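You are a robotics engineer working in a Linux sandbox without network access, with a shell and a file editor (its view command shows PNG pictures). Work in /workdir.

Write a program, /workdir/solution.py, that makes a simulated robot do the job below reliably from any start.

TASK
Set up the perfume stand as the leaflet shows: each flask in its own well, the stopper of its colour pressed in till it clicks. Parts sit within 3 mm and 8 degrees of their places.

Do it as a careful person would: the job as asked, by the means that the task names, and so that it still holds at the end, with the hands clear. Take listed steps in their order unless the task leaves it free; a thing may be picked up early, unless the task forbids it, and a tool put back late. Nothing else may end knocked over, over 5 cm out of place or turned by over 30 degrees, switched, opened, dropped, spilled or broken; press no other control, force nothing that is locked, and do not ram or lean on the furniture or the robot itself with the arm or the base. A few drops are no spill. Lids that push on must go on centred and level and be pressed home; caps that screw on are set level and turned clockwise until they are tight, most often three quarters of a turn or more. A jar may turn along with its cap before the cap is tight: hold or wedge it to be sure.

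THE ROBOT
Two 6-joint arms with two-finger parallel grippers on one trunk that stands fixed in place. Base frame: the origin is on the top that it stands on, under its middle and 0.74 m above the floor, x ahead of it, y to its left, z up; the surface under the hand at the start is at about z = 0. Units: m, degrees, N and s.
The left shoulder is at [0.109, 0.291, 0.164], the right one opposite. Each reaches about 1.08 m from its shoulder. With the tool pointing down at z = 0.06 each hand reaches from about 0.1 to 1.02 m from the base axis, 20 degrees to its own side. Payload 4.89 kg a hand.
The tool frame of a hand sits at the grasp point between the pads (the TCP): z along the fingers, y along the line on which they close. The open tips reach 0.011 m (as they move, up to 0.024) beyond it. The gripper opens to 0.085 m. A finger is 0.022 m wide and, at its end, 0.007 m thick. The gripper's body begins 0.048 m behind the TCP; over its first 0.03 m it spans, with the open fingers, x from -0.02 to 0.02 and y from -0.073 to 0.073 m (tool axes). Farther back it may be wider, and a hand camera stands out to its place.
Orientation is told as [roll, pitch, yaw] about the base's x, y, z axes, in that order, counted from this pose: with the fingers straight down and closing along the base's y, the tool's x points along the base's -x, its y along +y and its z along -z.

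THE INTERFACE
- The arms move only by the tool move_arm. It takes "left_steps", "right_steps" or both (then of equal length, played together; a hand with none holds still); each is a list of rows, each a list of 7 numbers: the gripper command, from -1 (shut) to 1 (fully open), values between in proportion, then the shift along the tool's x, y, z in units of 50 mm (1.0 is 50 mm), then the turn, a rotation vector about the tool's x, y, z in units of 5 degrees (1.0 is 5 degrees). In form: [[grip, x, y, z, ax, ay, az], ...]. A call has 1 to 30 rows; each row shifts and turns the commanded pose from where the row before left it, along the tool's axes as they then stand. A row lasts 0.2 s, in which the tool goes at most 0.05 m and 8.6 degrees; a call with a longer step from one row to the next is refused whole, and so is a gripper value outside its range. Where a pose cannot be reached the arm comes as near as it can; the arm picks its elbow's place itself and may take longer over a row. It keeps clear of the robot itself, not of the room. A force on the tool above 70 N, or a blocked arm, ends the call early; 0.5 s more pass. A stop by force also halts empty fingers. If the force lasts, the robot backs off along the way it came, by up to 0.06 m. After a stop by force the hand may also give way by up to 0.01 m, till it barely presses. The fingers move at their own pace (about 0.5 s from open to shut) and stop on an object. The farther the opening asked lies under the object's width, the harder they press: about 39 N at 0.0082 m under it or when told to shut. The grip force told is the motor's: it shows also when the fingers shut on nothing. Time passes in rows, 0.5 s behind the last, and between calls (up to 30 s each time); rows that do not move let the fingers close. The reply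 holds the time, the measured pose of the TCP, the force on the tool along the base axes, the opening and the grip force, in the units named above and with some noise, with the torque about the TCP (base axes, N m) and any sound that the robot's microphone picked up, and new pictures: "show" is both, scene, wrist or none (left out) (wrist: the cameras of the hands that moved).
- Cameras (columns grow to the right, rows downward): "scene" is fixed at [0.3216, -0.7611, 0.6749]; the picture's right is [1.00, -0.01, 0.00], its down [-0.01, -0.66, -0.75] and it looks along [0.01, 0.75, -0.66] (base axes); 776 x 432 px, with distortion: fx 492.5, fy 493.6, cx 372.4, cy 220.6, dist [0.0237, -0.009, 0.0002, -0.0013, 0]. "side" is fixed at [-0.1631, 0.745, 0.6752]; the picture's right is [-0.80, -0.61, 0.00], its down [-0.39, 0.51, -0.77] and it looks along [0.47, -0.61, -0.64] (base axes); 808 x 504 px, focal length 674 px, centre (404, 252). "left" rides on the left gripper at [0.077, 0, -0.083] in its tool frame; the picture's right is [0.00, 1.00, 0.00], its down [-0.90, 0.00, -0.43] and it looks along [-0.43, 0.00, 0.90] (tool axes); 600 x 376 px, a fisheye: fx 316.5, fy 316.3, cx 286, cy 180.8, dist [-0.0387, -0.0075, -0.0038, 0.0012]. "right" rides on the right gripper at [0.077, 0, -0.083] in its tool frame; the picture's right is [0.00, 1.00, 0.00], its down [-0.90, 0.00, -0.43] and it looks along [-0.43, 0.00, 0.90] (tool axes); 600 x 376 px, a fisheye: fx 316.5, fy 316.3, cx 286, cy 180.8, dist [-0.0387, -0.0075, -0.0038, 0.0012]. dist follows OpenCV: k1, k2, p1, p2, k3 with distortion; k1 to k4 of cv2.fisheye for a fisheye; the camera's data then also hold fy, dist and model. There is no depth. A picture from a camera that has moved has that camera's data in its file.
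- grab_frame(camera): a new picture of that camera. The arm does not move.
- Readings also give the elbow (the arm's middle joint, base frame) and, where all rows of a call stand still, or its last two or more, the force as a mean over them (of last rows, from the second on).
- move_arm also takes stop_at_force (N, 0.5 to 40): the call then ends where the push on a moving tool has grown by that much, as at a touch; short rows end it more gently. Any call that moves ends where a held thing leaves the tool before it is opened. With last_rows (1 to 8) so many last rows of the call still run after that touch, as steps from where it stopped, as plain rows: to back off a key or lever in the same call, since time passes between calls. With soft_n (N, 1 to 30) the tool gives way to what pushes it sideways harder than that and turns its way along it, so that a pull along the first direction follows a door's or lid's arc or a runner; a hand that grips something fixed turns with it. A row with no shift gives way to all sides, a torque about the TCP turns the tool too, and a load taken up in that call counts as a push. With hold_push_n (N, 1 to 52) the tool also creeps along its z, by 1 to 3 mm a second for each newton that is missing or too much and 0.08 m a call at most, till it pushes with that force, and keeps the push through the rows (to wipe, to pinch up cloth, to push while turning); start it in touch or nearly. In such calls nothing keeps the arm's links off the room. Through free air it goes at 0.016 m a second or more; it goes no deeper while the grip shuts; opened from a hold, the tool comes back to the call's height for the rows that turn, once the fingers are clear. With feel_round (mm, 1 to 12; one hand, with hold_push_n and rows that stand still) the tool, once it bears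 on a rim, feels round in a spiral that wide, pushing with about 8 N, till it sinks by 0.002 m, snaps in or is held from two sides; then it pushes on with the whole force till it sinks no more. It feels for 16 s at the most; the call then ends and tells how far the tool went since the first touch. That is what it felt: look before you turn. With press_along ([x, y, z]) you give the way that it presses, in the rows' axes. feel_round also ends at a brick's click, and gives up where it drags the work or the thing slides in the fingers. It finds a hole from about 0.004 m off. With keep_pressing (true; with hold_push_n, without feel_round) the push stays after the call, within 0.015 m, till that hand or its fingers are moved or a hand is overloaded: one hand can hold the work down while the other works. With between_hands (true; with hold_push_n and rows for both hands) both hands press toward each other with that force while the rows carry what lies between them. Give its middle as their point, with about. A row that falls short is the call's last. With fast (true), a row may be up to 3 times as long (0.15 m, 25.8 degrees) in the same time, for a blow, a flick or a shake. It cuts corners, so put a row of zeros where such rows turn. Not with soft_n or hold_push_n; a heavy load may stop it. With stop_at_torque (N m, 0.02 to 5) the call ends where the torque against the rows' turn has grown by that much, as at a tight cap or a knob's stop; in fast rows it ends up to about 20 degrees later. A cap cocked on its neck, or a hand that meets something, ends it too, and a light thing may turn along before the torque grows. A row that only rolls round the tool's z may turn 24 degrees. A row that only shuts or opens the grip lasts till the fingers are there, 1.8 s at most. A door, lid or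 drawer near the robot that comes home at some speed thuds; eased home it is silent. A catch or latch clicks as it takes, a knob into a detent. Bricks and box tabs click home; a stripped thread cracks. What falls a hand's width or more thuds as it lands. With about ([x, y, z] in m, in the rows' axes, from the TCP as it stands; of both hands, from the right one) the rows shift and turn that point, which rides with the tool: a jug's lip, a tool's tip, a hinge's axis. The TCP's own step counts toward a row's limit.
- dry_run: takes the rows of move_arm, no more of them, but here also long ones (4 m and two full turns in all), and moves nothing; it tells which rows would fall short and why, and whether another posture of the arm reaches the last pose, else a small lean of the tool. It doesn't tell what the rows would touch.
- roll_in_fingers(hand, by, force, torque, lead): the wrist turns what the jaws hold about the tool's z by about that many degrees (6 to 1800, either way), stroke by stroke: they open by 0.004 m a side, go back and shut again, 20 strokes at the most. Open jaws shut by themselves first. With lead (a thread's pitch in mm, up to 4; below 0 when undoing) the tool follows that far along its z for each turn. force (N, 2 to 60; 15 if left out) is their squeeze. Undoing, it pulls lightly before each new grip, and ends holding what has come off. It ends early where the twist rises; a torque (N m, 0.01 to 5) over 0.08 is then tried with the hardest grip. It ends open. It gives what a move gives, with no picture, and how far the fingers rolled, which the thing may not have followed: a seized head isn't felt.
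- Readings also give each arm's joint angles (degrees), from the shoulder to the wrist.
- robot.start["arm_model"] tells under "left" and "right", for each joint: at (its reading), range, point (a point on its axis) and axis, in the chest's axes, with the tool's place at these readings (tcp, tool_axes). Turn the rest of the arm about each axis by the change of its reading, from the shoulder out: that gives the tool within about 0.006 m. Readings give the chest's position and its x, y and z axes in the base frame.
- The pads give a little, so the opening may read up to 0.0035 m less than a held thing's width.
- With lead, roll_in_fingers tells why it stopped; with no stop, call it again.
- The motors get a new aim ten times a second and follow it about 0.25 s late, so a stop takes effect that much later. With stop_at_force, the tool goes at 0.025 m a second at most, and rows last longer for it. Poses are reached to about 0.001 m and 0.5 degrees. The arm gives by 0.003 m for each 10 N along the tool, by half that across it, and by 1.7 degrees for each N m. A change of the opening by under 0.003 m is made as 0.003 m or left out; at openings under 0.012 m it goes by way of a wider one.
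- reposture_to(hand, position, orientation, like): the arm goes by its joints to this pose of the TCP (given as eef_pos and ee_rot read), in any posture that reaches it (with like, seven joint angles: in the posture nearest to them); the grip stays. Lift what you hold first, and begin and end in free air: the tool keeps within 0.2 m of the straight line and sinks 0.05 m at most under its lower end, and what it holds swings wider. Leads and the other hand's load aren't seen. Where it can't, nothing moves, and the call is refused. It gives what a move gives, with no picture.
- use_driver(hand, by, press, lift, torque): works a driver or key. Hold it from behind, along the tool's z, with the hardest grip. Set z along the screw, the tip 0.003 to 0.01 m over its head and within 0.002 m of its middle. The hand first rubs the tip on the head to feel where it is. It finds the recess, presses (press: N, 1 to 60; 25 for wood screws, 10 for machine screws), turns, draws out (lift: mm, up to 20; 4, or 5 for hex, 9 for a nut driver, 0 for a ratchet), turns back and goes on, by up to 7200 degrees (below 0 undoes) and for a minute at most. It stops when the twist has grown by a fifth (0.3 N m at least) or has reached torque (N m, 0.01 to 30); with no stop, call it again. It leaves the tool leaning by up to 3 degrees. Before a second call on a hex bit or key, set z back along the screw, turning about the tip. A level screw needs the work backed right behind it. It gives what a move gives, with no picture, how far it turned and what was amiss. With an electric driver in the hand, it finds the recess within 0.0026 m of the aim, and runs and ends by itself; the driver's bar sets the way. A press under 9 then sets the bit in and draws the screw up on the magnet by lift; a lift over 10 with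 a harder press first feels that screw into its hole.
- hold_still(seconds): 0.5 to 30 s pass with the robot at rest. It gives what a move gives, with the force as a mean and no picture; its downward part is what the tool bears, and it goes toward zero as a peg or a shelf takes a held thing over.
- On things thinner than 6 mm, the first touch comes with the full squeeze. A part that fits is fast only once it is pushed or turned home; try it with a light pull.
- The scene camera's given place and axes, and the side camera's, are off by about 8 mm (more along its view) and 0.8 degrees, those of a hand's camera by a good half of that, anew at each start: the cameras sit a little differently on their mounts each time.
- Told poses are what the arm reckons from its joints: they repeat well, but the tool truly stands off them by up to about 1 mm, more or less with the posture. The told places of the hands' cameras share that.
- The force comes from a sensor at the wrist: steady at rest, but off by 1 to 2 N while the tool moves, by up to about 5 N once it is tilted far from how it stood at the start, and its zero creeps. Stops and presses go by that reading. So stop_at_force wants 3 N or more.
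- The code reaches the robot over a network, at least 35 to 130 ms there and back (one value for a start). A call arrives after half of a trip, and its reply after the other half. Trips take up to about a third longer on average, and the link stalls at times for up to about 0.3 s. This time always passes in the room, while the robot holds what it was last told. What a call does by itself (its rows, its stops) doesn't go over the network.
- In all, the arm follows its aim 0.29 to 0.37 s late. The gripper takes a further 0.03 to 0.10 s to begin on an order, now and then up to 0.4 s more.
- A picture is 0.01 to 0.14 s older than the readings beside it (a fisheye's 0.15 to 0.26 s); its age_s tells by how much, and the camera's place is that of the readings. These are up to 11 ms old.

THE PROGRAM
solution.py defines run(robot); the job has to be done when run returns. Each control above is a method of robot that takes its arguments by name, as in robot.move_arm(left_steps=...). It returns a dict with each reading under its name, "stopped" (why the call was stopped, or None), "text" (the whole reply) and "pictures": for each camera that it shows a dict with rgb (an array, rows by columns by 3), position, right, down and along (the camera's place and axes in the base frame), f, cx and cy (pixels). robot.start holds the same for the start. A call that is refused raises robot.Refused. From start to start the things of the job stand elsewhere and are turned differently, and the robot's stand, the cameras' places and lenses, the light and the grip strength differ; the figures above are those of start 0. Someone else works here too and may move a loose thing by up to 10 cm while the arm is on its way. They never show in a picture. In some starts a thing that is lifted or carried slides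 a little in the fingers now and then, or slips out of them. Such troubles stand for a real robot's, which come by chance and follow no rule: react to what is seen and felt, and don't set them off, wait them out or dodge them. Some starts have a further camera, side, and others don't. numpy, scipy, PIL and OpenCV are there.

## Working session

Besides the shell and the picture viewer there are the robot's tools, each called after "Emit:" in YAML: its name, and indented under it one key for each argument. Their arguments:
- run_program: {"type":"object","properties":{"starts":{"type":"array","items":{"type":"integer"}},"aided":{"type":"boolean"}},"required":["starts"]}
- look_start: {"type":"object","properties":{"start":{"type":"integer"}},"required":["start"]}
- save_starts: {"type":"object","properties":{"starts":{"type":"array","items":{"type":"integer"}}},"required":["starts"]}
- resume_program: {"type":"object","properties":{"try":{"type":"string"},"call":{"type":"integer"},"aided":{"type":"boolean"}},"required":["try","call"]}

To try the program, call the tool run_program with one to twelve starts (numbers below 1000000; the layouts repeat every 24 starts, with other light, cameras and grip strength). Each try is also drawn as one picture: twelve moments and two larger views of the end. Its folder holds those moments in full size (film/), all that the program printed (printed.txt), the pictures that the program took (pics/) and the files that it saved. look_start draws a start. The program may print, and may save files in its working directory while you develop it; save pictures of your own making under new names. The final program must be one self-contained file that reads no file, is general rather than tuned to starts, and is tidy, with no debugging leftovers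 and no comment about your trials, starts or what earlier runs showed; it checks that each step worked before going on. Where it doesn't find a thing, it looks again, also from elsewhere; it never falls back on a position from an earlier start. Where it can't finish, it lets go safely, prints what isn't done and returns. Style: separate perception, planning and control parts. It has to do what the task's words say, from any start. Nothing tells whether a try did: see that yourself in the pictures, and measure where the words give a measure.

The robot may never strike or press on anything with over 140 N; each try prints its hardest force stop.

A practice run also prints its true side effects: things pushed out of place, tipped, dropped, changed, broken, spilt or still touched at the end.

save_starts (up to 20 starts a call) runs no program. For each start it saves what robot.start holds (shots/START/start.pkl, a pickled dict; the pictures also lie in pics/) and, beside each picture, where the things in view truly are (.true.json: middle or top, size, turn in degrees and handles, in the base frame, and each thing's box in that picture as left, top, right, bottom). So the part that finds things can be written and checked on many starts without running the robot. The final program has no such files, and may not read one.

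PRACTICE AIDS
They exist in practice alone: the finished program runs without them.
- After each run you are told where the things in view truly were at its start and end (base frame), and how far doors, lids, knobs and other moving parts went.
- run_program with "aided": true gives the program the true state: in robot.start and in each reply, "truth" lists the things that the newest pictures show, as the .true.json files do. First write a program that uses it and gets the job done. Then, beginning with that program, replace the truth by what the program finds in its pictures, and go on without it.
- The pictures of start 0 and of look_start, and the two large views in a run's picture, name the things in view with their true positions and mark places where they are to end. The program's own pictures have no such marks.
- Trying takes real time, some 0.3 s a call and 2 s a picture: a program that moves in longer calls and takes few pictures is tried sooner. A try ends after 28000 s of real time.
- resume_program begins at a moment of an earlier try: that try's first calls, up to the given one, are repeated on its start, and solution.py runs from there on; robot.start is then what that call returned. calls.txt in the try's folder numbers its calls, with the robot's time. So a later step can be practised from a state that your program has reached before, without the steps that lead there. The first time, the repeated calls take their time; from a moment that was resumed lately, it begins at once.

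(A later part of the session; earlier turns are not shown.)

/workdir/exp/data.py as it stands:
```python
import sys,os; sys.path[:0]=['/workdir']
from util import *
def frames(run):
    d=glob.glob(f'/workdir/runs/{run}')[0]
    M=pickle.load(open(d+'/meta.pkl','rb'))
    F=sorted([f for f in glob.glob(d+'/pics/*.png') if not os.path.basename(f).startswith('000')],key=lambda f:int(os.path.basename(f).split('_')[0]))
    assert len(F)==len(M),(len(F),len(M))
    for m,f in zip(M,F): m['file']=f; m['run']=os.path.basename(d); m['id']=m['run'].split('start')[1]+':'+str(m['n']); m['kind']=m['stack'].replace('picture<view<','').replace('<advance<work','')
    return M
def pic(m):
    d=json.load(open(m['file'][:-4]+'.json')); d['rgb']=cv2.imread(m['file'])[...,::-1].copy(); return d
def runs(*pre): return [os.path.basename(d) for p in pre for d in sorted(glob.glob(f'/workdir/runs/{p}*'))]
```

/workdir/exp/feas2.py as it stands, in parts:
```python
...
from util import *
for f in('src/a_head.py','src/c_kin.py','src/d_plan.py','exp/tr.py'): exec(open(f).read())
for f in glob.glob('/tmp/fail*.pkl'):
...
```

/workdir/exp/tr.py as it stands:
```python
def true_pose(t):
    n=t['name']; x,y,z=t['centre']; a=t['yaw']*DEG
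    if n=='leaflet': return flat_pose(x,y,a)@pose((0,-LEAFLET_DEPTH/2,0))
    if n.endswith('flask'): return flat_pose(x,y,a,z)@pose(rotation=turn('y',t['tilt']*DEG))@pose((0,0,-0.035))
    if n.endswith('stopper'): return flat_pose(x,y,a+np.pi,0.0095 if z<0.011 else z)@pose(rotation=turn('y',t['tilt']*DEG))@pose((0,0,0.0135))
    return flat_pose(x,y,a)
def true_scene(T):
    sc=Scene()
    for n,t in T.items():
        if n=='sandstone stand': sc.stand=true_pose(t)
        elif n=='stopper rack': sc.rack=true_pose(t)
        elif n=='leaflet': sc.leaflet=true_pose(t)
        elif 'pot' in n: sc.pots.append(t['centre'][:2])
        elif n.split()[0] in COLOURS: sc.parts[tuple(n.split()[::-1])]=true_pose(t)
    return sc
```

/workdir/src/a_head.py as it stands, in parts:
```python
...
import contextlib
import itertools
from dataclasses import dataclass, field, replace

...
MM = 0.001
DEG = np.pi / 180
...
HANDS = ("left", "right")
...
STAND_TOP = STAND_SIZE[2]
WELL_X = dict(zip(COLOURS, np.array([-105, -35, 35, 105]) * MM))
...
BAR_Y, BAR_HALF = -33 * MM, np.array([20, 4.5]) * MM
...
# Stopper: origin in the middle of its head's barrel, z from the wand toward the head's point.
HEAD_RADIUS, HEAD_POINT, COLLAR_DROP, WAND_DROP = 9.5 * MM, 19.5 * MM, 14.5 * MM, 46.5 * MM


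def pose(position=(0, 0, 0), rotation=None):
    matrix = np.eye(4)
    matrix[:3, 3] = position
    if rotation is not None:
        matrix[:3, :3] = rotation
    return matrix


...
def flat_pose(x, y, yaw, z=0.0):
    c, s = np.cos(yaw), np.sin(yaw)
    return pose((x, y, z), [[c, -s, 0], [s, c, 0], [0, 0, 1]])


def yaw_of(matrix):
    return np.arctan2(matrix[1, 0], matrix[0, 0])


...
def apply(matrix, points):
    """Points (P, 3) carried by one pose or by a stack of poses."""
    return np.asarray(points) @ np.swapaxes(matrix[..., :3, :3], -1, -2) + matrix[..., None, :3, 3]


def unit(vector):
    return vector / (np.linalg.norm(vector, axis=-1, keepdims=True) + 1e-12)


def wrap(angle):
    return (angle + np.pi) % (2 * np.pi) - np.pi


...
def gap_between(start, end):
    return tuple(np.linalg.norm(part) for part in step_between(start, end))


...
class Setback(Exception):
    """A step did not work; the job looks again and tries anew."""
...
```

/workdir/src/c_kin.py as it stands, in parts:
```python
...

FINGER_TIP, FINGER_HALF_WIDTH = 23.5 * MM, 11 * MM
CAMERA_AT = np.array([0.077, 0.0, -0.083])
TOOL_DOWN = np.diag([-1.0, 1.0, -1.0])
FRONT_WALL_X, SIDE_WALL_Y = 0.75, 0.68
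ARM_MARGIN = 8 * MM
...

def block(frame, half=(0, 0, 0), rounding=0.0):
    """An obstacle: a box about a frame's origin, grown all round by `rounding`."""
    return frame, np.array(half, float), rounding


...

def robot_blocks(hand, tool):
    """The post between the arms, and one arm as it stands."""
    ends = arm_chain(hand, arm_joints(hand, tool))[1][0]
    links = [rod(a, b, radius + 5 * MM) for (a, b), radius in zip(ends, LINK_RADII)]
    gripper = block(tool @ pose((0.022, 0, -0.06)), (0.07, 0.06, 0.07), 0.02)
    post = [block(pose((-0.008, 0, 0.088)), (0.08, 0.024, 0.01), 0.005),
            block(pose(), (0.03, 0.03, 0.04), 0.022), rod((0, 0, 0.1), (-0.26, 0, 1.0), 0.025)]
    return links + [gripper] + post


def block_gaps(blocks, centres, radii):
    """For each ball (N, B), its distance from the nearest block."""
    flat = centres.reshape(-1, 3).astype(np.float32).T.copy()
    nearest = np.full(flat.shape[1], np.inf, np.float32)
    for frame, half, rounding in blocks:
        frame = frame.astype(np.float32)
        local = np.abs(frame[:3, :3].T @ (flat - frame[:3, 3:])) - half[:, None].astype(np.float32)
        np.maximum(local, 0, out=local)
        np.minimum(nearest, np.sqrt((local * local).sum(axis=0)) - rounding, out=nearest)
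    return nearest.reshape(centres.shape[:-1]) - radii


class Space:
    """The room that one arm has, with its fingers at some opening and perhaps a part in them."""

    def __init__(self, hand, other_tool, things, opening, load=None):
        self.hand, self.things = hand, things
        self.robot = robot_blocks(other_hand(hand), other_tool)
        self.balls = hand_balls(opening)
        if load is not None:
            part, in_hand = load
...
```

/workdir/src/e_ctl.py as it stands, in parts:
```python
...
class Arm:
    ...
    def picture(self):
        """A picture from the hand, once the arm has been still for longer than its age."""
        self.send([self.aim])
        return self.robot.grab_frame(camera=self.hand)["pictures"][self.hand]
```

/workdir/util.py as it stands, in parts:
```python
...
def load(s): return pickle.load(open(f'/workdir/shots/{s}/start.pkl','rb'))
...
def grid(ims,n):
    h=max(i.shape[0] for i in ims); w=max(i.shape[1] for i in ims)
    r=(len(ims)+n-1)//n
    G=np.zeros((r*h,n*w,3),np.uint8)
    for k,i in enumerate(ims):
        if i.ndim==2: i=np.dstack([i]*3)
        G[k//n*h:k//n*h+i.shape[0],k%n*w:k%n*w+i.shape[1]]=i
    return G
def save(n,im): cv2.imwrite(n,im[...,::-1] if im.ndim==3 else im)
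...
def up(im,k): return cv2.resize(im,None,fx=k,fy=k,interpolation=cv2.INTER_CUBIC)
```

View /workdir/v/a.png

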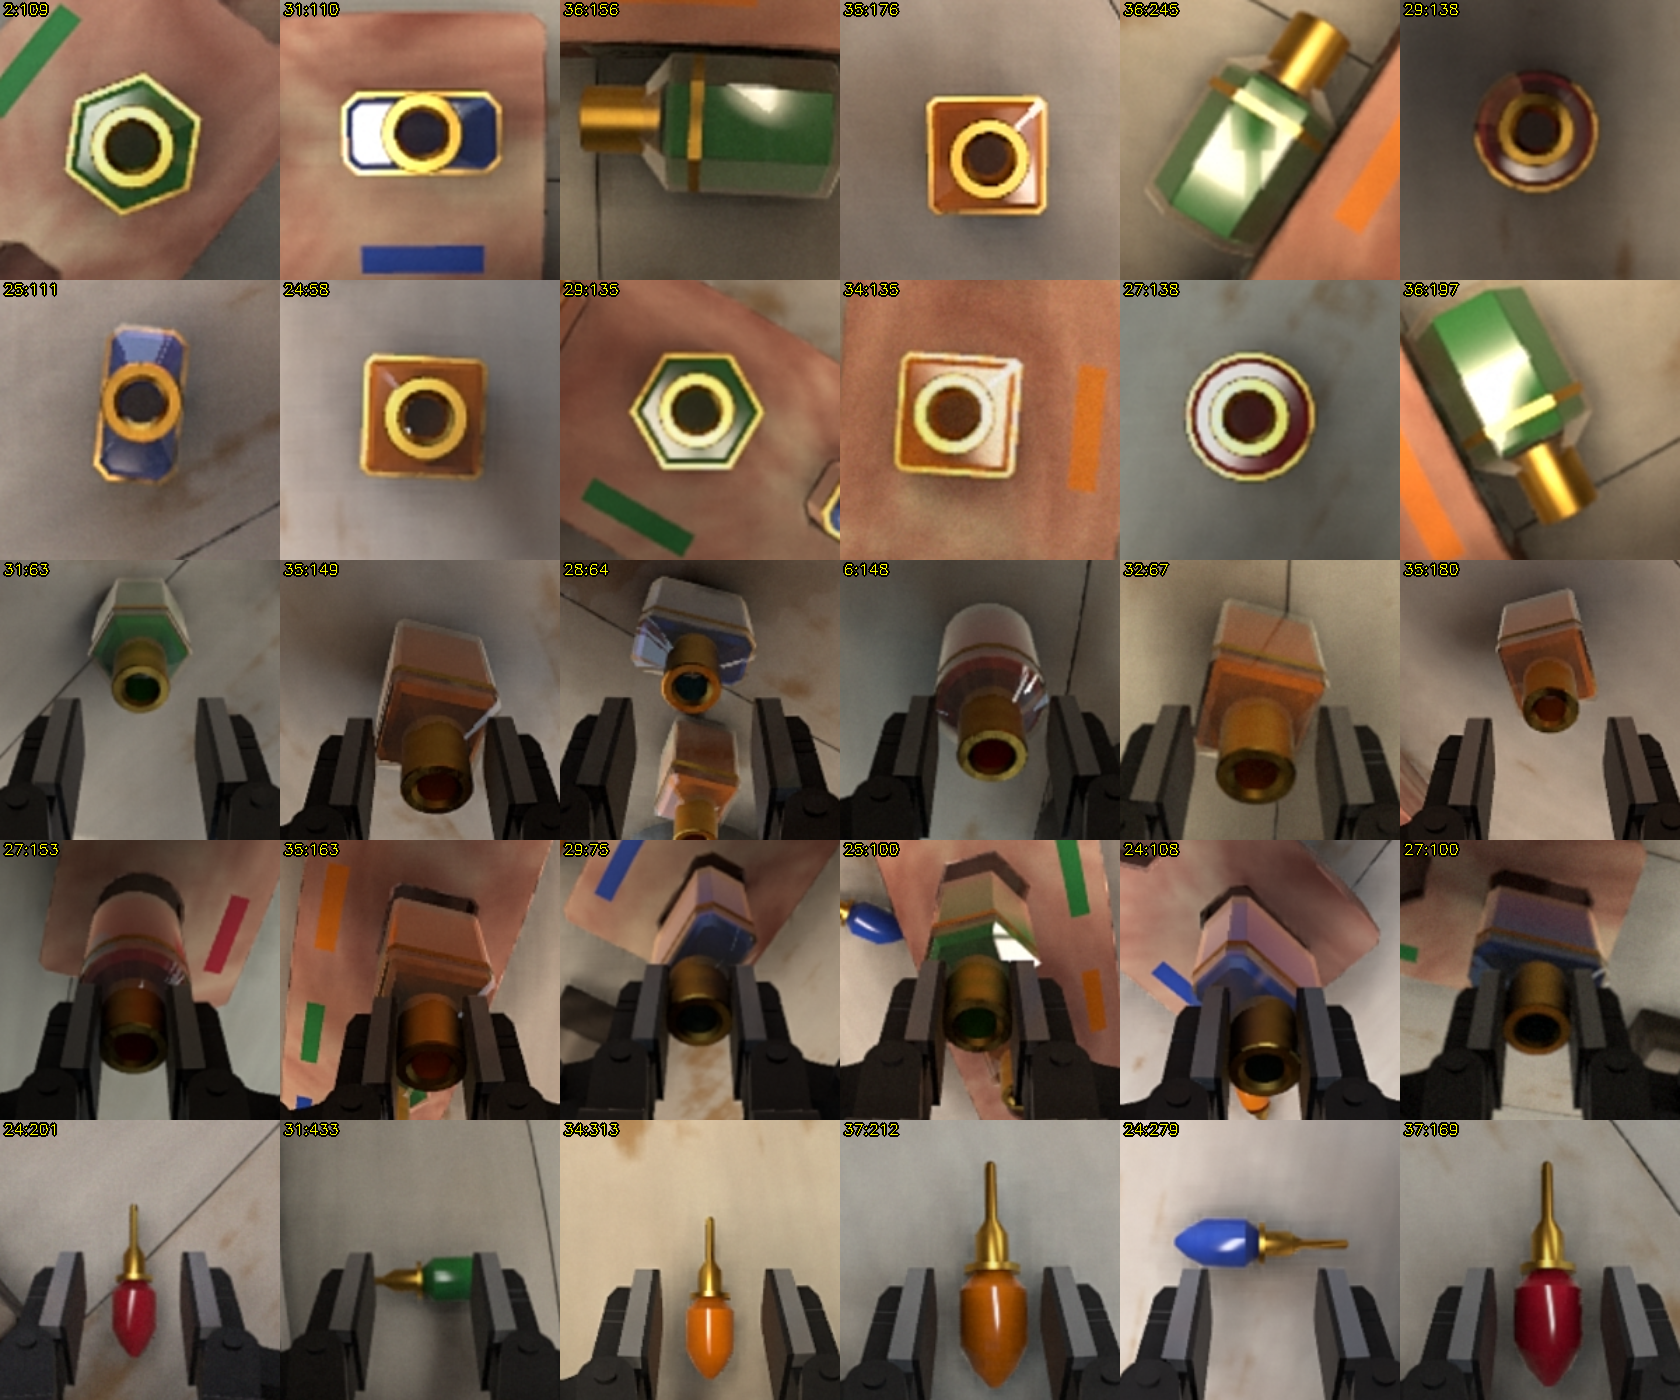

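View /workdir/v/b.png

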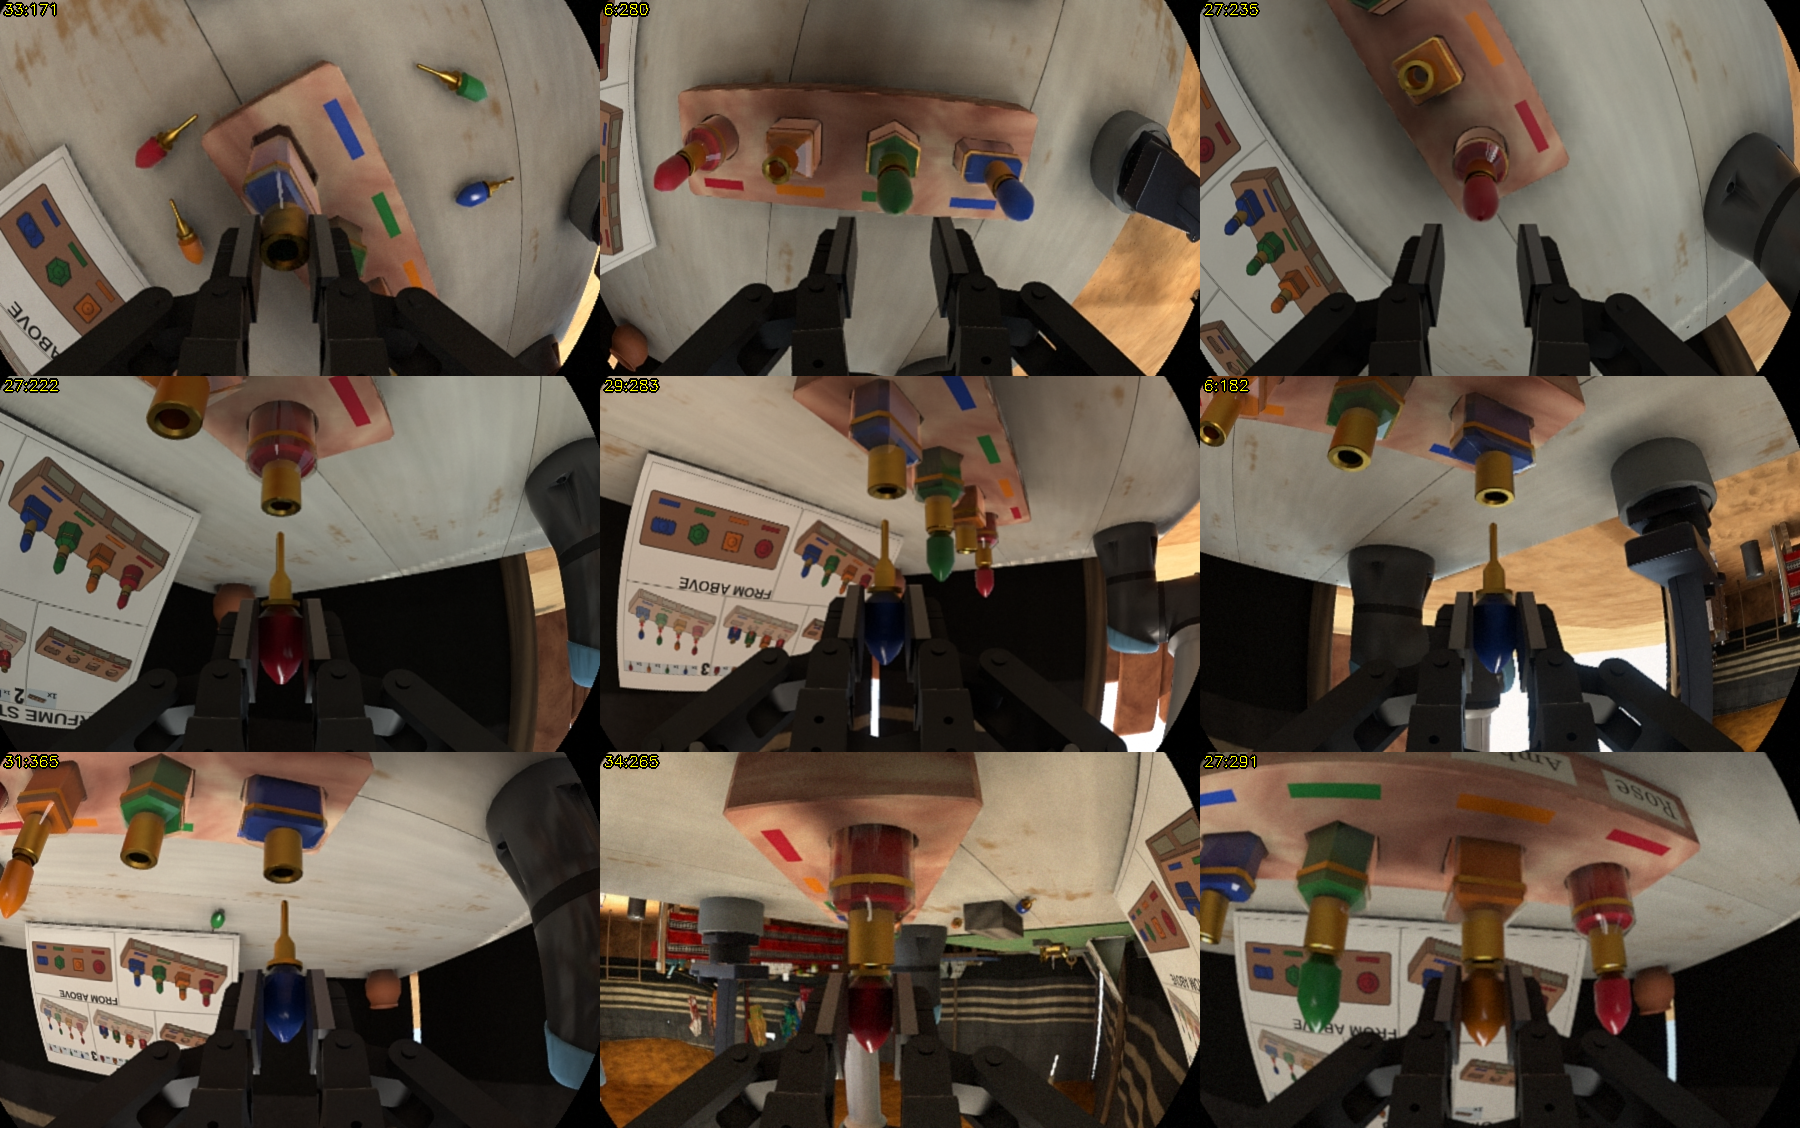

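```bash
cd /workdir && python - <<'E'
# obstacles are shared by perception (what hides a point) and planning: move them to the geometry part
s=open('src/c_kin.py').read()
def cut(a,b):
    global s
    i=s.index(a); j=s.index(b); t=s[i:j]; s=s[:i]+s[j:]; return t
t=cut('def block(frame','def robot_blocks')+cut('def block_gaps','class Space')
s=s.replace("FINGER_TIP, FINGER_HALF_WIDTH = 23.5 * MM, 11 * MM\nCAMERA_AT = np.array([0.077, 0.0, -0.083])\nTOOL_DOWN = np.diag([-1.0, 1.0, -1.0])\n","")
open('src/c_kin.py','w').write(s)
h=open('src/a_head.py').read()
h=h.replace('''46.5 * MM

''','''46.5 * MM

# Hand, in the tool frame.
FINGER_TIP, FINGER_HALF_WIDTH = 23.5 * MM, 11 * MM
CAMERA_AT = np.array([0.077, 0.0, -0.083])
TOOL_DOWN = np.diag([-1.0, 1.0, -1.0])

''',1).replace("import itertools\n","import functools\nimport itertools\n")
open('src/a_head.py','w').write(h+t)
E
cat > src/b1_view.py <<'E'
# ======================================================================================
# PERCEPTION
# ======================================================================================

# Per colour: hue and its spread in degrees, and the saturation from which it counts.
HUES = {"red": (350, 16, 0.5), "orange": (27, 10, 0.6), "green": (130, 45, 0.2),
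        "blue": (228, 24, 0.35), "gold": (42, 14, 0.5), "clay": (17, 9, 0.52)}
EDGE_FLOOR = 0.035


@dataclass
class Mount:
    """How a hand's camera truly sits, in the axes of its told place."""
    offset: np.ndarray = field(default_factory=pose)


def sample(image, pixels):
    """Values of an image at (N, P, 2) pixel positions; zero outside it."""
    return cv2.remap(image, pixels.astype(np.float32), None, cv2.INTER_LINEAR)


def hidden(eye, points, blocks):
    """Which points have a block between them and the eye."""
    result = np.zeros(len(points), bool)
    for frame, half, rounding in blocks:
        start = (eye - frame[:3, 3]) @ frame[:3, :3]
        span = (points - eye) @ frame[:3, :3] + 1e-12
        first, second = (-half - rounding - start) / span, (half + rounding - start) / span
        enter, leave = np.minimum(first, second).max(axis=1), np.maximum(first, second).min(axis=1)
        result |= (0 < enter) & (enter < np.minimum(leave, 0.99))
    return result


class View:
    """A picture from a hand's fisheye camera, with what is needed to read it."""

    def __init__(self, picture, mount, tool, width, robot=()):
        axes = np.stack([picture["right"], picture["down"], picture["along"]], axis=1)
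        self.told = pose(picture["position"], Rotation.from_matrix(axes).as_matrix())
        self.mount, self.tool, self.robot = mount, tool, list(robot)
        self.focal = np.array([picture["f"], picture["fy"]])
        self.centre = np.array([picture["cx"], picture["cy"]])
        self.lens = np.append(picture["dist"][::-1], 1.0)
        self.rgb = cv2.GaussianBlur(np.asarray(picture["rgb"], np.float32), (0, 0), 0.7)
        self.fingers = [block(tool @ pose((0, 0, -0.08)), (0.036, 0.05, 0.032))]
        for side, (y, z, *half) in itertools.product((1, -1), (
                (4, 5, 11, 3.5, 19), (10, -3, 11, 5, 20), (17, -36, 21, 18, 21))):
            self.fingers.append(block(tool @ pose((0, side * (width / 2 + y * MM), z * MM)),
                                      np.array(half) * MM))

    @property
    def camera(self):
        return self.told @ self.mount.offset

    @property
    def eye(self):
        return self.camera[:3, 3]

    def project(self, points):
        local = (points - self.eye) @ self.camera[:3, :3]
        aside = np.hypot(local[..., 0], local[..., 1]) + 1e-12
        angle = np.minimum(np.arctan2(aside, local[..., 2]), 1.5)
        scale = angle * np.polyval(self.lens, angle**2) / aside
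        return local[..., :2] * scale[..., None] * self.focal + self.centre

    def rays(self, pixels):
        flat = (pixels - self.centre) / self.focal
        bent = angle = np.linalg.norm(flat, axis=-1, keepdims=True) + 1e-12
        for _ in range(8):
            angle = bent / np.polyval(self.lens, np.minimum(angle, 1.5) ** 2)
        return np.concatenate([flat * np.sin(angle) / bent, np.cos(angle)], -1) @ self.camera[:3, :3].T

    def sees(self, points, blocks=()):
        pixels = self.project(points)
        inside = ((pixels > 3) & (pixels < np.array(self.rgb.shape[1::-1]) - 4)).all(axis=1)
        inside &= np.linalg.norm((pixels - self.centre) / self.focal, axis=1) < 0.98
        return inside & ~hidden(self.eye, points, self.fingers + self.robot + list(blocks))

    @functools.cached_property
    def open(self):
        """1 where the picture shows the room and not the robot."""
        rows, columns = self.rgb.shape[:2]
        pixels = np.stack(np.meshgrid(np.arange(2, columns, 4), np.arange(2, rows, 4)), axis=-1)
        seen = self.sees(self.eye + self.rays(pixels).reshape(-1, 3)).reshape(pixels.shape[:2])
        return cv2.resize(seen.astype(np.float32), (columns, rows))

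    @functools.cached_property
    def colours(self):
        """For each colour, how surely each pixel has it. The grey table sets the white balance."""
        logs = np.log(self.rgb[::4, ::4][self.open[::4, ::4] > 0.5] + 1)
        logs = logs[(logs.min(axis=1) > np.quantile(logs.min(axis=1), 0.5))]
        tints = logs - logs.mean(axis=1, keepdims=True)
        tint = np.array([0.08, 0.0, -0.08])
        for spread in (0.2, 0.1, 0.05, 0.05):
            weights = np.exp(-np.sum((tints - tint) ** 2, axis=1) / spread**2) + 1e-30
            tint = weights @ tints / weights.sum()
        hsv = cv2.cvtColor(self.rgb / np.exp(tint, dtype=np.float32), cv2.COLOR_RGB2HSV)
        hue, saturation, value = cv2.split(hsv)
        self.hsv = hsv
        vivid = np.clip((saturation * value - 8) / 10, 0, 1) * self.open
        maps = {}
        for name, (middle, spread, least) in HUES.items():
            off = np.abs((hue - middle + 180) % 360 - 180) / spread
            maps[name] = (np.clip(2.5 - 2 * off, 0, 1) * vivid
                          * np.clip(0.5 + (saturation - least) / 0.15, 0, 1))
        around = cv2.morphologyEx(value, cv2.MORPH_CLOSE, np.ones((21, 21)))
        maps["dark"] = np.clip((0.55 - (value + 8) / (around + 8)) / 0.15, 0, 1) * self.open
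        return maps

    @functools.cached_property
    def edges(self):
        """The squared colour gradient as a vector at twice its angle, and its strength."""
        logs = np.log(self.rgb + 15)
        logs = 2 * logs - logs.mean(axis=2, keepdims=True)
        dx, dy = (cv2.Sobel(logs, cv2.CV_32F, *order) / 8 for order in ((1, 0), (0, 1)))
        return np.stack([dx * dx - dy * dy, 2 * dx * dy, dx * dx + dy * dy], axis=-1).mean(axis=2)

    @functools.cached_property
    def soft_edges(self):
        return cv2.GaussianBlur(self.edges[..., :2] / (self.edges[..., 2:] + EDGE_FLOOR**2), (0, 0), 1.2)


# ---- outlines: short pieces (N, 2, 3) of the edges that show from an eye in the thing's frame

def loop_edges(corners, spacing):
    pieces = []
    for start, end in zip(corners, np.roll(corners, -1, axis=0)):
        points = np.linspace(start, end, 2 + int(np.linalg.norm(end - start) / spacing))
        pieces.append(np.stack([points[:-1], points[1:]], axis=1))
    return np.concatenate(pieces)


def rectangle(middle, half):
    return np.array(middle) + np.array([(1, 1, 0), (-1, 1, 0), (-1, -1, 0), (1, -1, 0)]) * (*half[:2], 0)


def bar_outline(_eye):
    return np.concatenate([loop_edges(rectangle((x, BAR_Y, STAND_TOP), BAR_HALF), 1.5 * MM)
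                           for x in WELL_X.values()])


class Edges:
    """The visible pieces of an outline in one view, and how they move with the thing."""

    def __init__(self, view, outline, at, blocks):
        pieces = outline(apply(np.linalg.inv(at), [view.eye])[0])
        pieces = pieces[view.sees(apply(at, pieces.mean(axis=1)), blocks)]
        ends = view.project(apply(at, pieces))
        along = ends[:, 1] - ends[:, 0]
        self.view, self.model, self.pixels = view, pieces.mean(axis=1), ends.mean(axis=1)
        self.points = apply(at, self.model)
        self.lengths = np.minimum(np.linalg.norm(along, axis=1), 5.0)
        self.normals = unit(along) @ [[0, 1], [-1, 0]]
        nx, ny = self.normals.T
        self.doubled = np.stack([nx * nx - ny * ny, 2 * nx * ny], axis=1).astype(np.float32)

    def motion(self, pivot):
        """Pixel motion (6, P, 2) for unit shifts along and turns about the pivot's axes."""
        axes = pivot[:3, :3].T[:, None]
        moves = np.concatenate([axes + 0 * self.points, np.cross(axes, self.points - pivot[:3, 3])])
        return (self.view.project(self.points + 1e-5 * moves) - self.view.project(self.points)) / 1e-5

    def support(self, shifts):
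        """How much edge lies under the pieces, for each set of pixel shifts (N, P, 2)."""
        found = sample(self.view.soft_edges, self.pixels + shifts)
        return np.maximum((found * self.doubled).sum(axis=-1), 0) ** 2 @ self.lengths

    def match(self, reach):
        """For each piece, the offset of the likeliest edge along its normal, and a weight."""
        steps = np.arange(-2 * reach - 1, 2 * reach + 1.1, 0.5)
        found = sample(self.view.edges, self.pixels[:, None] + steps[:, None] * self.normals[:, None])
        power = np.maximum((found[..., :2] * self.doubled[:, None]).sum(axis=-1), 0)
        sure = (power / (found[..., 2] + EDGE_FLOOR**2 / 2))[:, 1:-1] ** 2
        strength = ndimage.gaussian_filter1d(np.sqrt(power), 0.8, axis=1)
        before, peak, after = strength[:, :-2], strength[:, 1:-1], strength[:, 2:]
        offsets = steps[1:-1] + 0.25 * (after - before) / np.maximum(2 * peak - before - after, 1e-9)
        weights = (peak >= before) * (peak > after) * sure * np.exp(-0.5 * (offsets / reach) ** 2)
        best = np.arange(len(weights)), weights.argmax(axis=1)
        return np.where(weights[best] > 0, offsets[best], 0.0), weights[best]


def visible_edges(views, outline, at, blocks):
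    found = [Edges(view, outline, at, blocks) for view in views]
    return [edges for edges in found if len(edges.pixels) > 5]


def fit_outline(views, outline, at, pivot, spread, blocks=(), trials=1500):
    """Moves a thing till its outline lies on the edges in the views.

    It may shift along and turn about the pivot's axes by about `spread`.
    Gives the pose and the share of the outline that is borne out.
    """
    def moved(step):
        shift, spin = np.split(step * spread, 2)
        return pivot @ pose(shift, Rotation.from_rotvec(spin).as_matrix()) @ np.linalg.inv(pivot) @ at

    spread = np.array(spread, float)
    step, rng = np.zeros(6), np.random.default_rng(0)
    for scale in (1.0, 0.35) if trials else ():
        tries = scale * rng.uniform(-1, 1, (trials, 6)) * (np.arange(trials) > 0)[:, None]
        support = np.zeros(trials)
        for edges in visible_edges(views, outline, moved(step), blocks):
            support += edges.support(np.tensordot(tries * spread, edges.motion(pivot), 1))
        strayed = np.sum(((step + tries) * (spread > 0)) ** 2, axis=1)
        step = step + tries[np.argmax(support * (1 - 0.02 * strayed))]
    quality = 0.0
    for reach in (2.0, 1.5, 1.0, 1.0, 0.8, 0.8):
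        normal, pull, borne, total = 4 * np.eye(6), -4 * step, 0.0, 30.0
        for edges in visible_edges(views, outline, moved(step), blocks):
            offsets, weights = edges.match(reach)
            rates = (edges.motion(pivot) * edges.normals).sum(axis=-1) * spread[:, None]
            weights = weights * edges.lengths
            normal, pull = normal + rates * weights @ rates.T, pull + rates @ (weights * offsets)
            borne, total = borne + weights.sum(), total + edges.lengths.sum()
        step, quality = step + np.linalg.solve(normal, pull), borne / total
    return moved(step), quality


def flat_spread(shift, angle):
    return shift, shift, 0, 0, 0, angle


def calibrate(views, stand):
    """Finds how one hand's camera sits from its views of the stand's bars; gives the stand's pose."""
    mount, sightings = views[0].mount, []
    for view in views:
        at, _ = fit_outline([view], bar_outline, stand, stand, (0.015, 0.015, 0.012, 0, 0, 0.03), trials=6000)
        at, quality = fit_outline([view], bar_outline, at, at, [0.01] * 3 + [0.03] * 3, trials=0)
        if quality > 0.3:
            edges = Edges(view, bar_outline, at, ())
            offsets, weights = edges.match(1.0)
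            sightings.append((edges, edges.pixels + offsets[:, None] * edges.normals, np.sqrt(weights)))
    if len(sightings) < 2:
        raise Setback("the stand's bars are not seen well")

    def misfit(values):
        mount.offset = pose(values[:3], Rotation.from_rotvec(values[3:6]).as_matrix())
        at = stand @ flat_pose(*values[6:])
        errors = [weights * ((edges.view.project(apply(at, edges.model)) - seen) * edges.normals).sum(1)
                  for edges, seen, weights in sightings]
        return np.concatenate(errors + [values[:3] / 0.01, values[3:6] / 0.01])

    values = optimize.least_squares(misfit, np.zeros(9), x_scale=0.001, loss="soft_l1").x
    misfit(values)
    return stand @ flat_pose(*values[6:])


E
cat > exp/dev.py <<'E'
exec(open('/workdir/exp/data.py').read())
import time
for f in sorted(glob.glob('/workdir/src/[a-d]*.py'))+['/workdir/exp/tr.py']: exec(compile(open(f).read(),f,'exec'))
np.set_printoptions(precision=2,suppress=True,linewidth=200)
def tool_of(m,h=None):
    h=h or m['cam']; return pose(m['read'][h+'_eef_pos'],Rotation.from_euler('xyz',m['read'][h+'_ee_rot'],degrees=True).as_matrix()@TOOL_DOWN)
CAL=pickle.load(open('/workdir/exp/cal.pkl','rb')) if os.path.exists('/workdir/exp/cal.pkl') else {}
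def view(m,mount=None):
    rb=[b for h in HANDS for b in robot_blocks(h,tool_of(m,h))[:3]]+robot_blocks('left',tool_of(m,'left'))[-3:]
    return View(pic(m),mount or Mount(m['mount'] if 'mount' in m else CAL[m['run'],m['cam']][0]),tool_of(m),m['read'][m['cam']+'_grip_width'],rb)
def overlay(v,items,k=1,box=None):
    im=np.clip(v.rgb,0,255).astype(np.uint8); o=np.zeros(2)
    if box is not None:
        c=np.round(v.project(box[0])).astype(int); r=box[1]; o=c-r; im=cv2.warpAffine(im,np.float32([[1,0,-o[0]],[0,1,-o[1]]]),(2*r,2*r))
    im=up(im,k)
    for outline,at,bl in items:
        for p in Edges(v,outline,at,bl).pixels: cv2.circle(im,tuple(np.int32(((p-o+.5)*k-.5)*16).tolist()),8,(0,255,255),-1,16,4)
    return im
def everything(*p): return [m for r in runs(*(p or ('012','013'))) for m in frames(r)]
E
cat > exp/p_cal.py <<'E'
exec(open('/workdir/exp/dev.py').read())
for r in runs('012','013'):
    M=frames(r); o=[]
    for h in HANDS:
        L=[m for m in M if m['kind']=='look<prepare' and m['cam']==h]; mt=Mount(); V=[view(m,mt) for m in L]
        S0=true_pose(L[0]['T']['sandstone stand']); t=time.time(); S=calibrate(V,S0@flat_pose(.003,-.003,.01)); CAL[r,h]=(mt.offset,S)
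        res=[fit_outline([v],bar_outline,S,S,flat_spread(.005,.02),trials=0) for v in V]
        print(r[4:],h[0],mt.offset[:3,3]*1000,Rotation.from_matrix(mt.offset[:3,:3]).as_rotvec()/DEG,(S-S0)[:2,3]*1000,round(wrap(yaw_of(S)-yaw_of(S0))/DEG,2),np.array([gap_between(a,S)[0]*1000 for a,q in res]),round(min(q for a,q in res),2),round(time.time()-t,1))
pickle.dump(CAL,open('exp/cal.pkl','wb'))
E
python exp/p_cal.py
```

```text
start2 l [ 1.23 -1.41  1.74] [-0.08  0.65  0.04] [ 0.02 -0.11] 0.19 [0.   0.09 0.07 0.14] 0.63 0.8
start2 r [ -1.65  -2.95 -10.39] [-0.47  0.14  0.43] [-0.11 -0.47] -0.32 [0.   0.27 0.08 0.27] 0.61 0.7
start6 l [ 2.08  0.67 -1.52] [0.   0.35 0.07] [0.52 0.04] 0.01 [0.02 0.18 0.07 0.07] 0.67 0.7
start6 r [-3.56 -0.75 -5.19] [-0.3   0.12  0.07] [ 0.5 -0.5] -0.56 [0.09 0.05 0.1  0.11] 0.59 0.8
start24 l [-1.29 -1.88  4.31] [-0.34  0.63  0.46] [ 0.12 -0.34] 0.02 [0.02 0.08 0.03 0.2 ] 0.61 0.6
start24 r [  3.09  -0.24 -11.26] [-0.41  0.06 -0.13] [-0.15 -0.12] 0.63 [0.   0.11 0.1  0.15] 0.59 0.7
start25 l [ 1.08  4.47 -0.72] [-0.62  0.29  0.07] [0.08 0.21] -0.0 [0.06 0.17 0.14 0.11] 0.63 0.7
start25 r [-0.05 -2.51 -0.28] [-0.02  0.13  0.55] [-0.47  0.24] -0.75 [0.08 0.09 0.11 0.11] 0.61 0.7
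start27 l [ 1.72  1.93 -5.44] [-0.33  0.37 -0.27] [ 0.01 -0.23] 0.57 [0.11 0.1  0.05 0.12] 0.54 0.7
start27 r [ 0.44 -2.45 -1.92] [-0.01  0.55  0.82] [-0.35  0.37] -0.88 [0.08 0.2  0.05 0.19] 0.64 0.7
start28 l [4.36 1.37 4.77] [-0.66 -0.55 -0.14] [-1.    0.35] 0.22 [0.05 0.24 0.06 0.34] 0.66 0.8
start28 r [ 3.12 -2.18  0.04] [-0.3  -0.54  0.3 ] [-0.43 -0.4 ] -0.37 [0.02 0.06 0.07 0.23] 0.54 0.7
start29 l [ 1.39  2.86 -9.13] [-0.47  0.11 -0.36] [-0.78  0.18] 0.12 [0.04 0.11 0.04 0.09] 0.61 0.7
start29 r [-1.02  0.06 -3.77] [0.36 0.29 0.22] [-0.43  0.27] 0.14 [0.04 0.23 0.1  0.24] 0.67 0.7
start31 l [1.41 0.96 0.24] [-0.42  0.16  0.06] [-0.1   0.08] 0.14 [0.04 0.14 0.15 0.2 ] 0.65 0.7
start31 r [ 0.52 -0.55 -7.63] [-0.46 -0.34  0.13] [ 0.   -0.12] -0.17 [0.01 0.14 0.12 0.12] 0.62 0.7
start32 l [ 2.93  1.15 12.69] [ 0.   -0.19 -0.23] [ 0.65 -0.4 ] 0.11 [0.02 0.27 0.11 0.17] 0.52 0.7
start32 r [ 3.11  0.55 -4.87] [ 0.33  0.36 -0.61] [0.59 0.26] 0.52 [0.11 0.1  0.07 0.31] 0.63 0.7
start33 l [0.91 2.85 4.18] [-0.3   0.12  0.18] [-0.26 -0.08] -0.36 [0.2  0.24 0.18 0.27] 0.61 0.7
start33 r [-2.21 -0.37  8.22] [ 0.15 -0.3   0.25] [ 0.36 -0.14] -0.65 [0.12 0.14 0.09 0.39] 0.58 0.7
start34 l [5.68 1.53 1.79] [ 0.59  0.61 -0.05] [-0.13 -0.16] -0.16 [0.11 0.19 0.22 0.4 ] 0.55 0.7
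start34 r [-3.87 -3.62 -0.71] [-0.09  0.3   0.56] [ 0.05 -0.14] -0.77 [0.11 0.16 0.08 0.11] 0.68 0.8
start35 l [-2.6  -2.15 -5.64] [-0.82  0.36 -0.55] [-0.09  0.7 ] 1.05 [0.03 0.05 0.07 0.3 ] 0.52 0.7
start35 r [-2.78 -6.8  -2.04] [-0.32  0.37  0.06] [-0.23  0.7 ] 0.69 [0.02 0.23 0.08 0.11] 0.63 0.7
start36 l [ 4.04  5.37 -5.99] [-0.37 -0.06  0.18] [ 0.84 -0.62] -0.09 [0.03 0.34 0.08 0.23] 0.56 0.8
start36 r [-2.93 -0.79  1.63] [0.11 0.2  0.15] [ 0.69 -0.75] 0.28 [0.08 0.11 0.02 0.2 ] 0.65 0.8
start37 l [-1.46 -1.13  5.88] [-0.3   0.37 -0.09] [-0.65 -0.83] 0.31 [0.03 0.26 0.01 0.09] 0.65 0.7
start37 r [ 0.79  0.15 -0.2 ] [-0.32 -0.52  0.39] [-1.12 -0.59] -0.15 [0.01 0.38 0.11 0.19] 0.45 0.8
```

```bash
cd /workdir && sed -i "s/m\['kind'\]=='look<prepare' and/m['kind'].endswith('prepare') and/; s/np.array(\[gap_between(a,S)\[0\]\*1000 for a,q in res\]),round(min(q for a,q in res),2)/np.array([gap_between(a,S)[0]*1000 for a,q in res[4:]]).max().round(2)/" exp/p_cal.py && python exp/p_cal.py | cut -c1-110 | awk 'NR%1==0' | tail -20; cat > exp/p_col.py <<'E'
exec(open('/workdir/exp/dev.py').read())
A=everything(); rng=np.random.default_rng(2)
C=dict(red=(255,0,0),orange=(255,120,0),green=(0,255,0),blue=(0,80,255),gold=(255,255,0),clay=(120,0,120),dark=(90,90,90))
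ims=[]
L=[m for m in A if 'survey' in m['kind']]; L=[L[i] for i in rng.choice(len(L),4)]
L2=[m for m in A if 'insert' in m['kind'] or 'press' in m['kind']]; L+=[L2[i] for i in rng.choice(len(L2),2)]
for m in L:
    v=view(m); ims+=[lab(v.rgb.astype(np.uint8),m['id']),np.clip(sum(v.colours[c][...,None]*np.array(k) for c,k in C.items())+(1-v.open[...,None])*np.array([0,40,40]),0,255).astype(np.uint8)]
save('v/a.png',grid(ims[0:6:2]+ims[1:6:2]+ims[6::2]+ims[7::2],3))
E
python exp/p_col.py
```

```text
start27 l [ 1.12  1.68 -5.16] [-0.39  0.35  0.56] [ 0.1  -0.33] -0.24 0.25 1.4
start27 r [ 0.83 -2.42 -1.76] [ 0.01  0.62 -0.04] [-0.33  0.35] -0.02 0.3 1.4
start28 l [4.51 0.41 5.04] [-0.91 -0.55 -0.33] [-1.    0.22] 0.4 0.63 1.4
start28 r [ 3.18 -2.61  0.17] [-0.41 -0.44 -0.28] [-0.41 -0.49] 0.22 0.27 1.4
start29 l [ 1.03  3.11 -9.01] [-0.4   0.15 -0.16] [-0.74  0.18] -0.05 0.3 1.4
start29 r [-0.72  0.23 -3.51] [0.42 0.21 0.36] [-0.38  0.26] -0.0 0.23 1.4
start31 l [1.04 0.69 0.35] [-0.49  0.19  0.39] [-0.15  0.04] -0.18 0.25 1.3
start31 r [-0.63 -2.23 -7.53] [-0.92  0.18 -1.27] [-0.14  0.02] 1.23 0.95 1.3
start32 l [ 2.82  0.96 12.59] [-0.06 -0.15 -0.3 ] [ 0.65 -0.44] 0.2 0.21 1.3
start32 r [ 3.15  0.57 -4.88] [ 0.33  0.27 -0.17] [0.6  0.26] 0.07 0.29 1.2
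start33 l [1.6  2.46 4.  ] [-0.42  0.01 -0.01] [-0.31 -0.11] -0.2 0.35 1.3
start33 r [-1.9  -0.38  8.37] [ 0.15 -0.3  -0.15] [ 0.39 -0.12] -0.26 0.44 1.5
start34 l [5.56 1.36 2.02] [0.55 0.6  0.13] [-0.13 -0.23] -0.33 0.3 1.3
start34 r [-3.45 -3.81 -0.48] [-0.15  0.29  0.09] [ 0.05 -0.22] -0.31 0.21 1.3
start35 l [-3.03 -1.82 -5.22] [-0.7   0.37  0.01] [-0.2   0.68] 0.5 0.32 1.5
start35 r [-3.96 -6.95 -2.22] [-0.39  0.6   0.09] [-0.19  0.83] 0.7 0.33 1.3
start36 l [ 7.38  6.36 -9.31] [-0.31 -0.6  -0.09] [ 0.9  -0.23] -0.0 0.54 1.3
start36 r [-2.71 -0.94  2.06] [0.09 0.16 0.22] [ 0.63 -0.85] 0.2 0.36 1.4
start37 l [-1.84 -1.02  5.96] [-0.26  0.36  0.5 ] [-0.6  -0.88] -0.27 0.11 1.5
start37 r [0.33 0.67 0.47] [-0.15 -0.42  0.44] [-0.99 -0.6 ] -0.15 0.26 1.5
```

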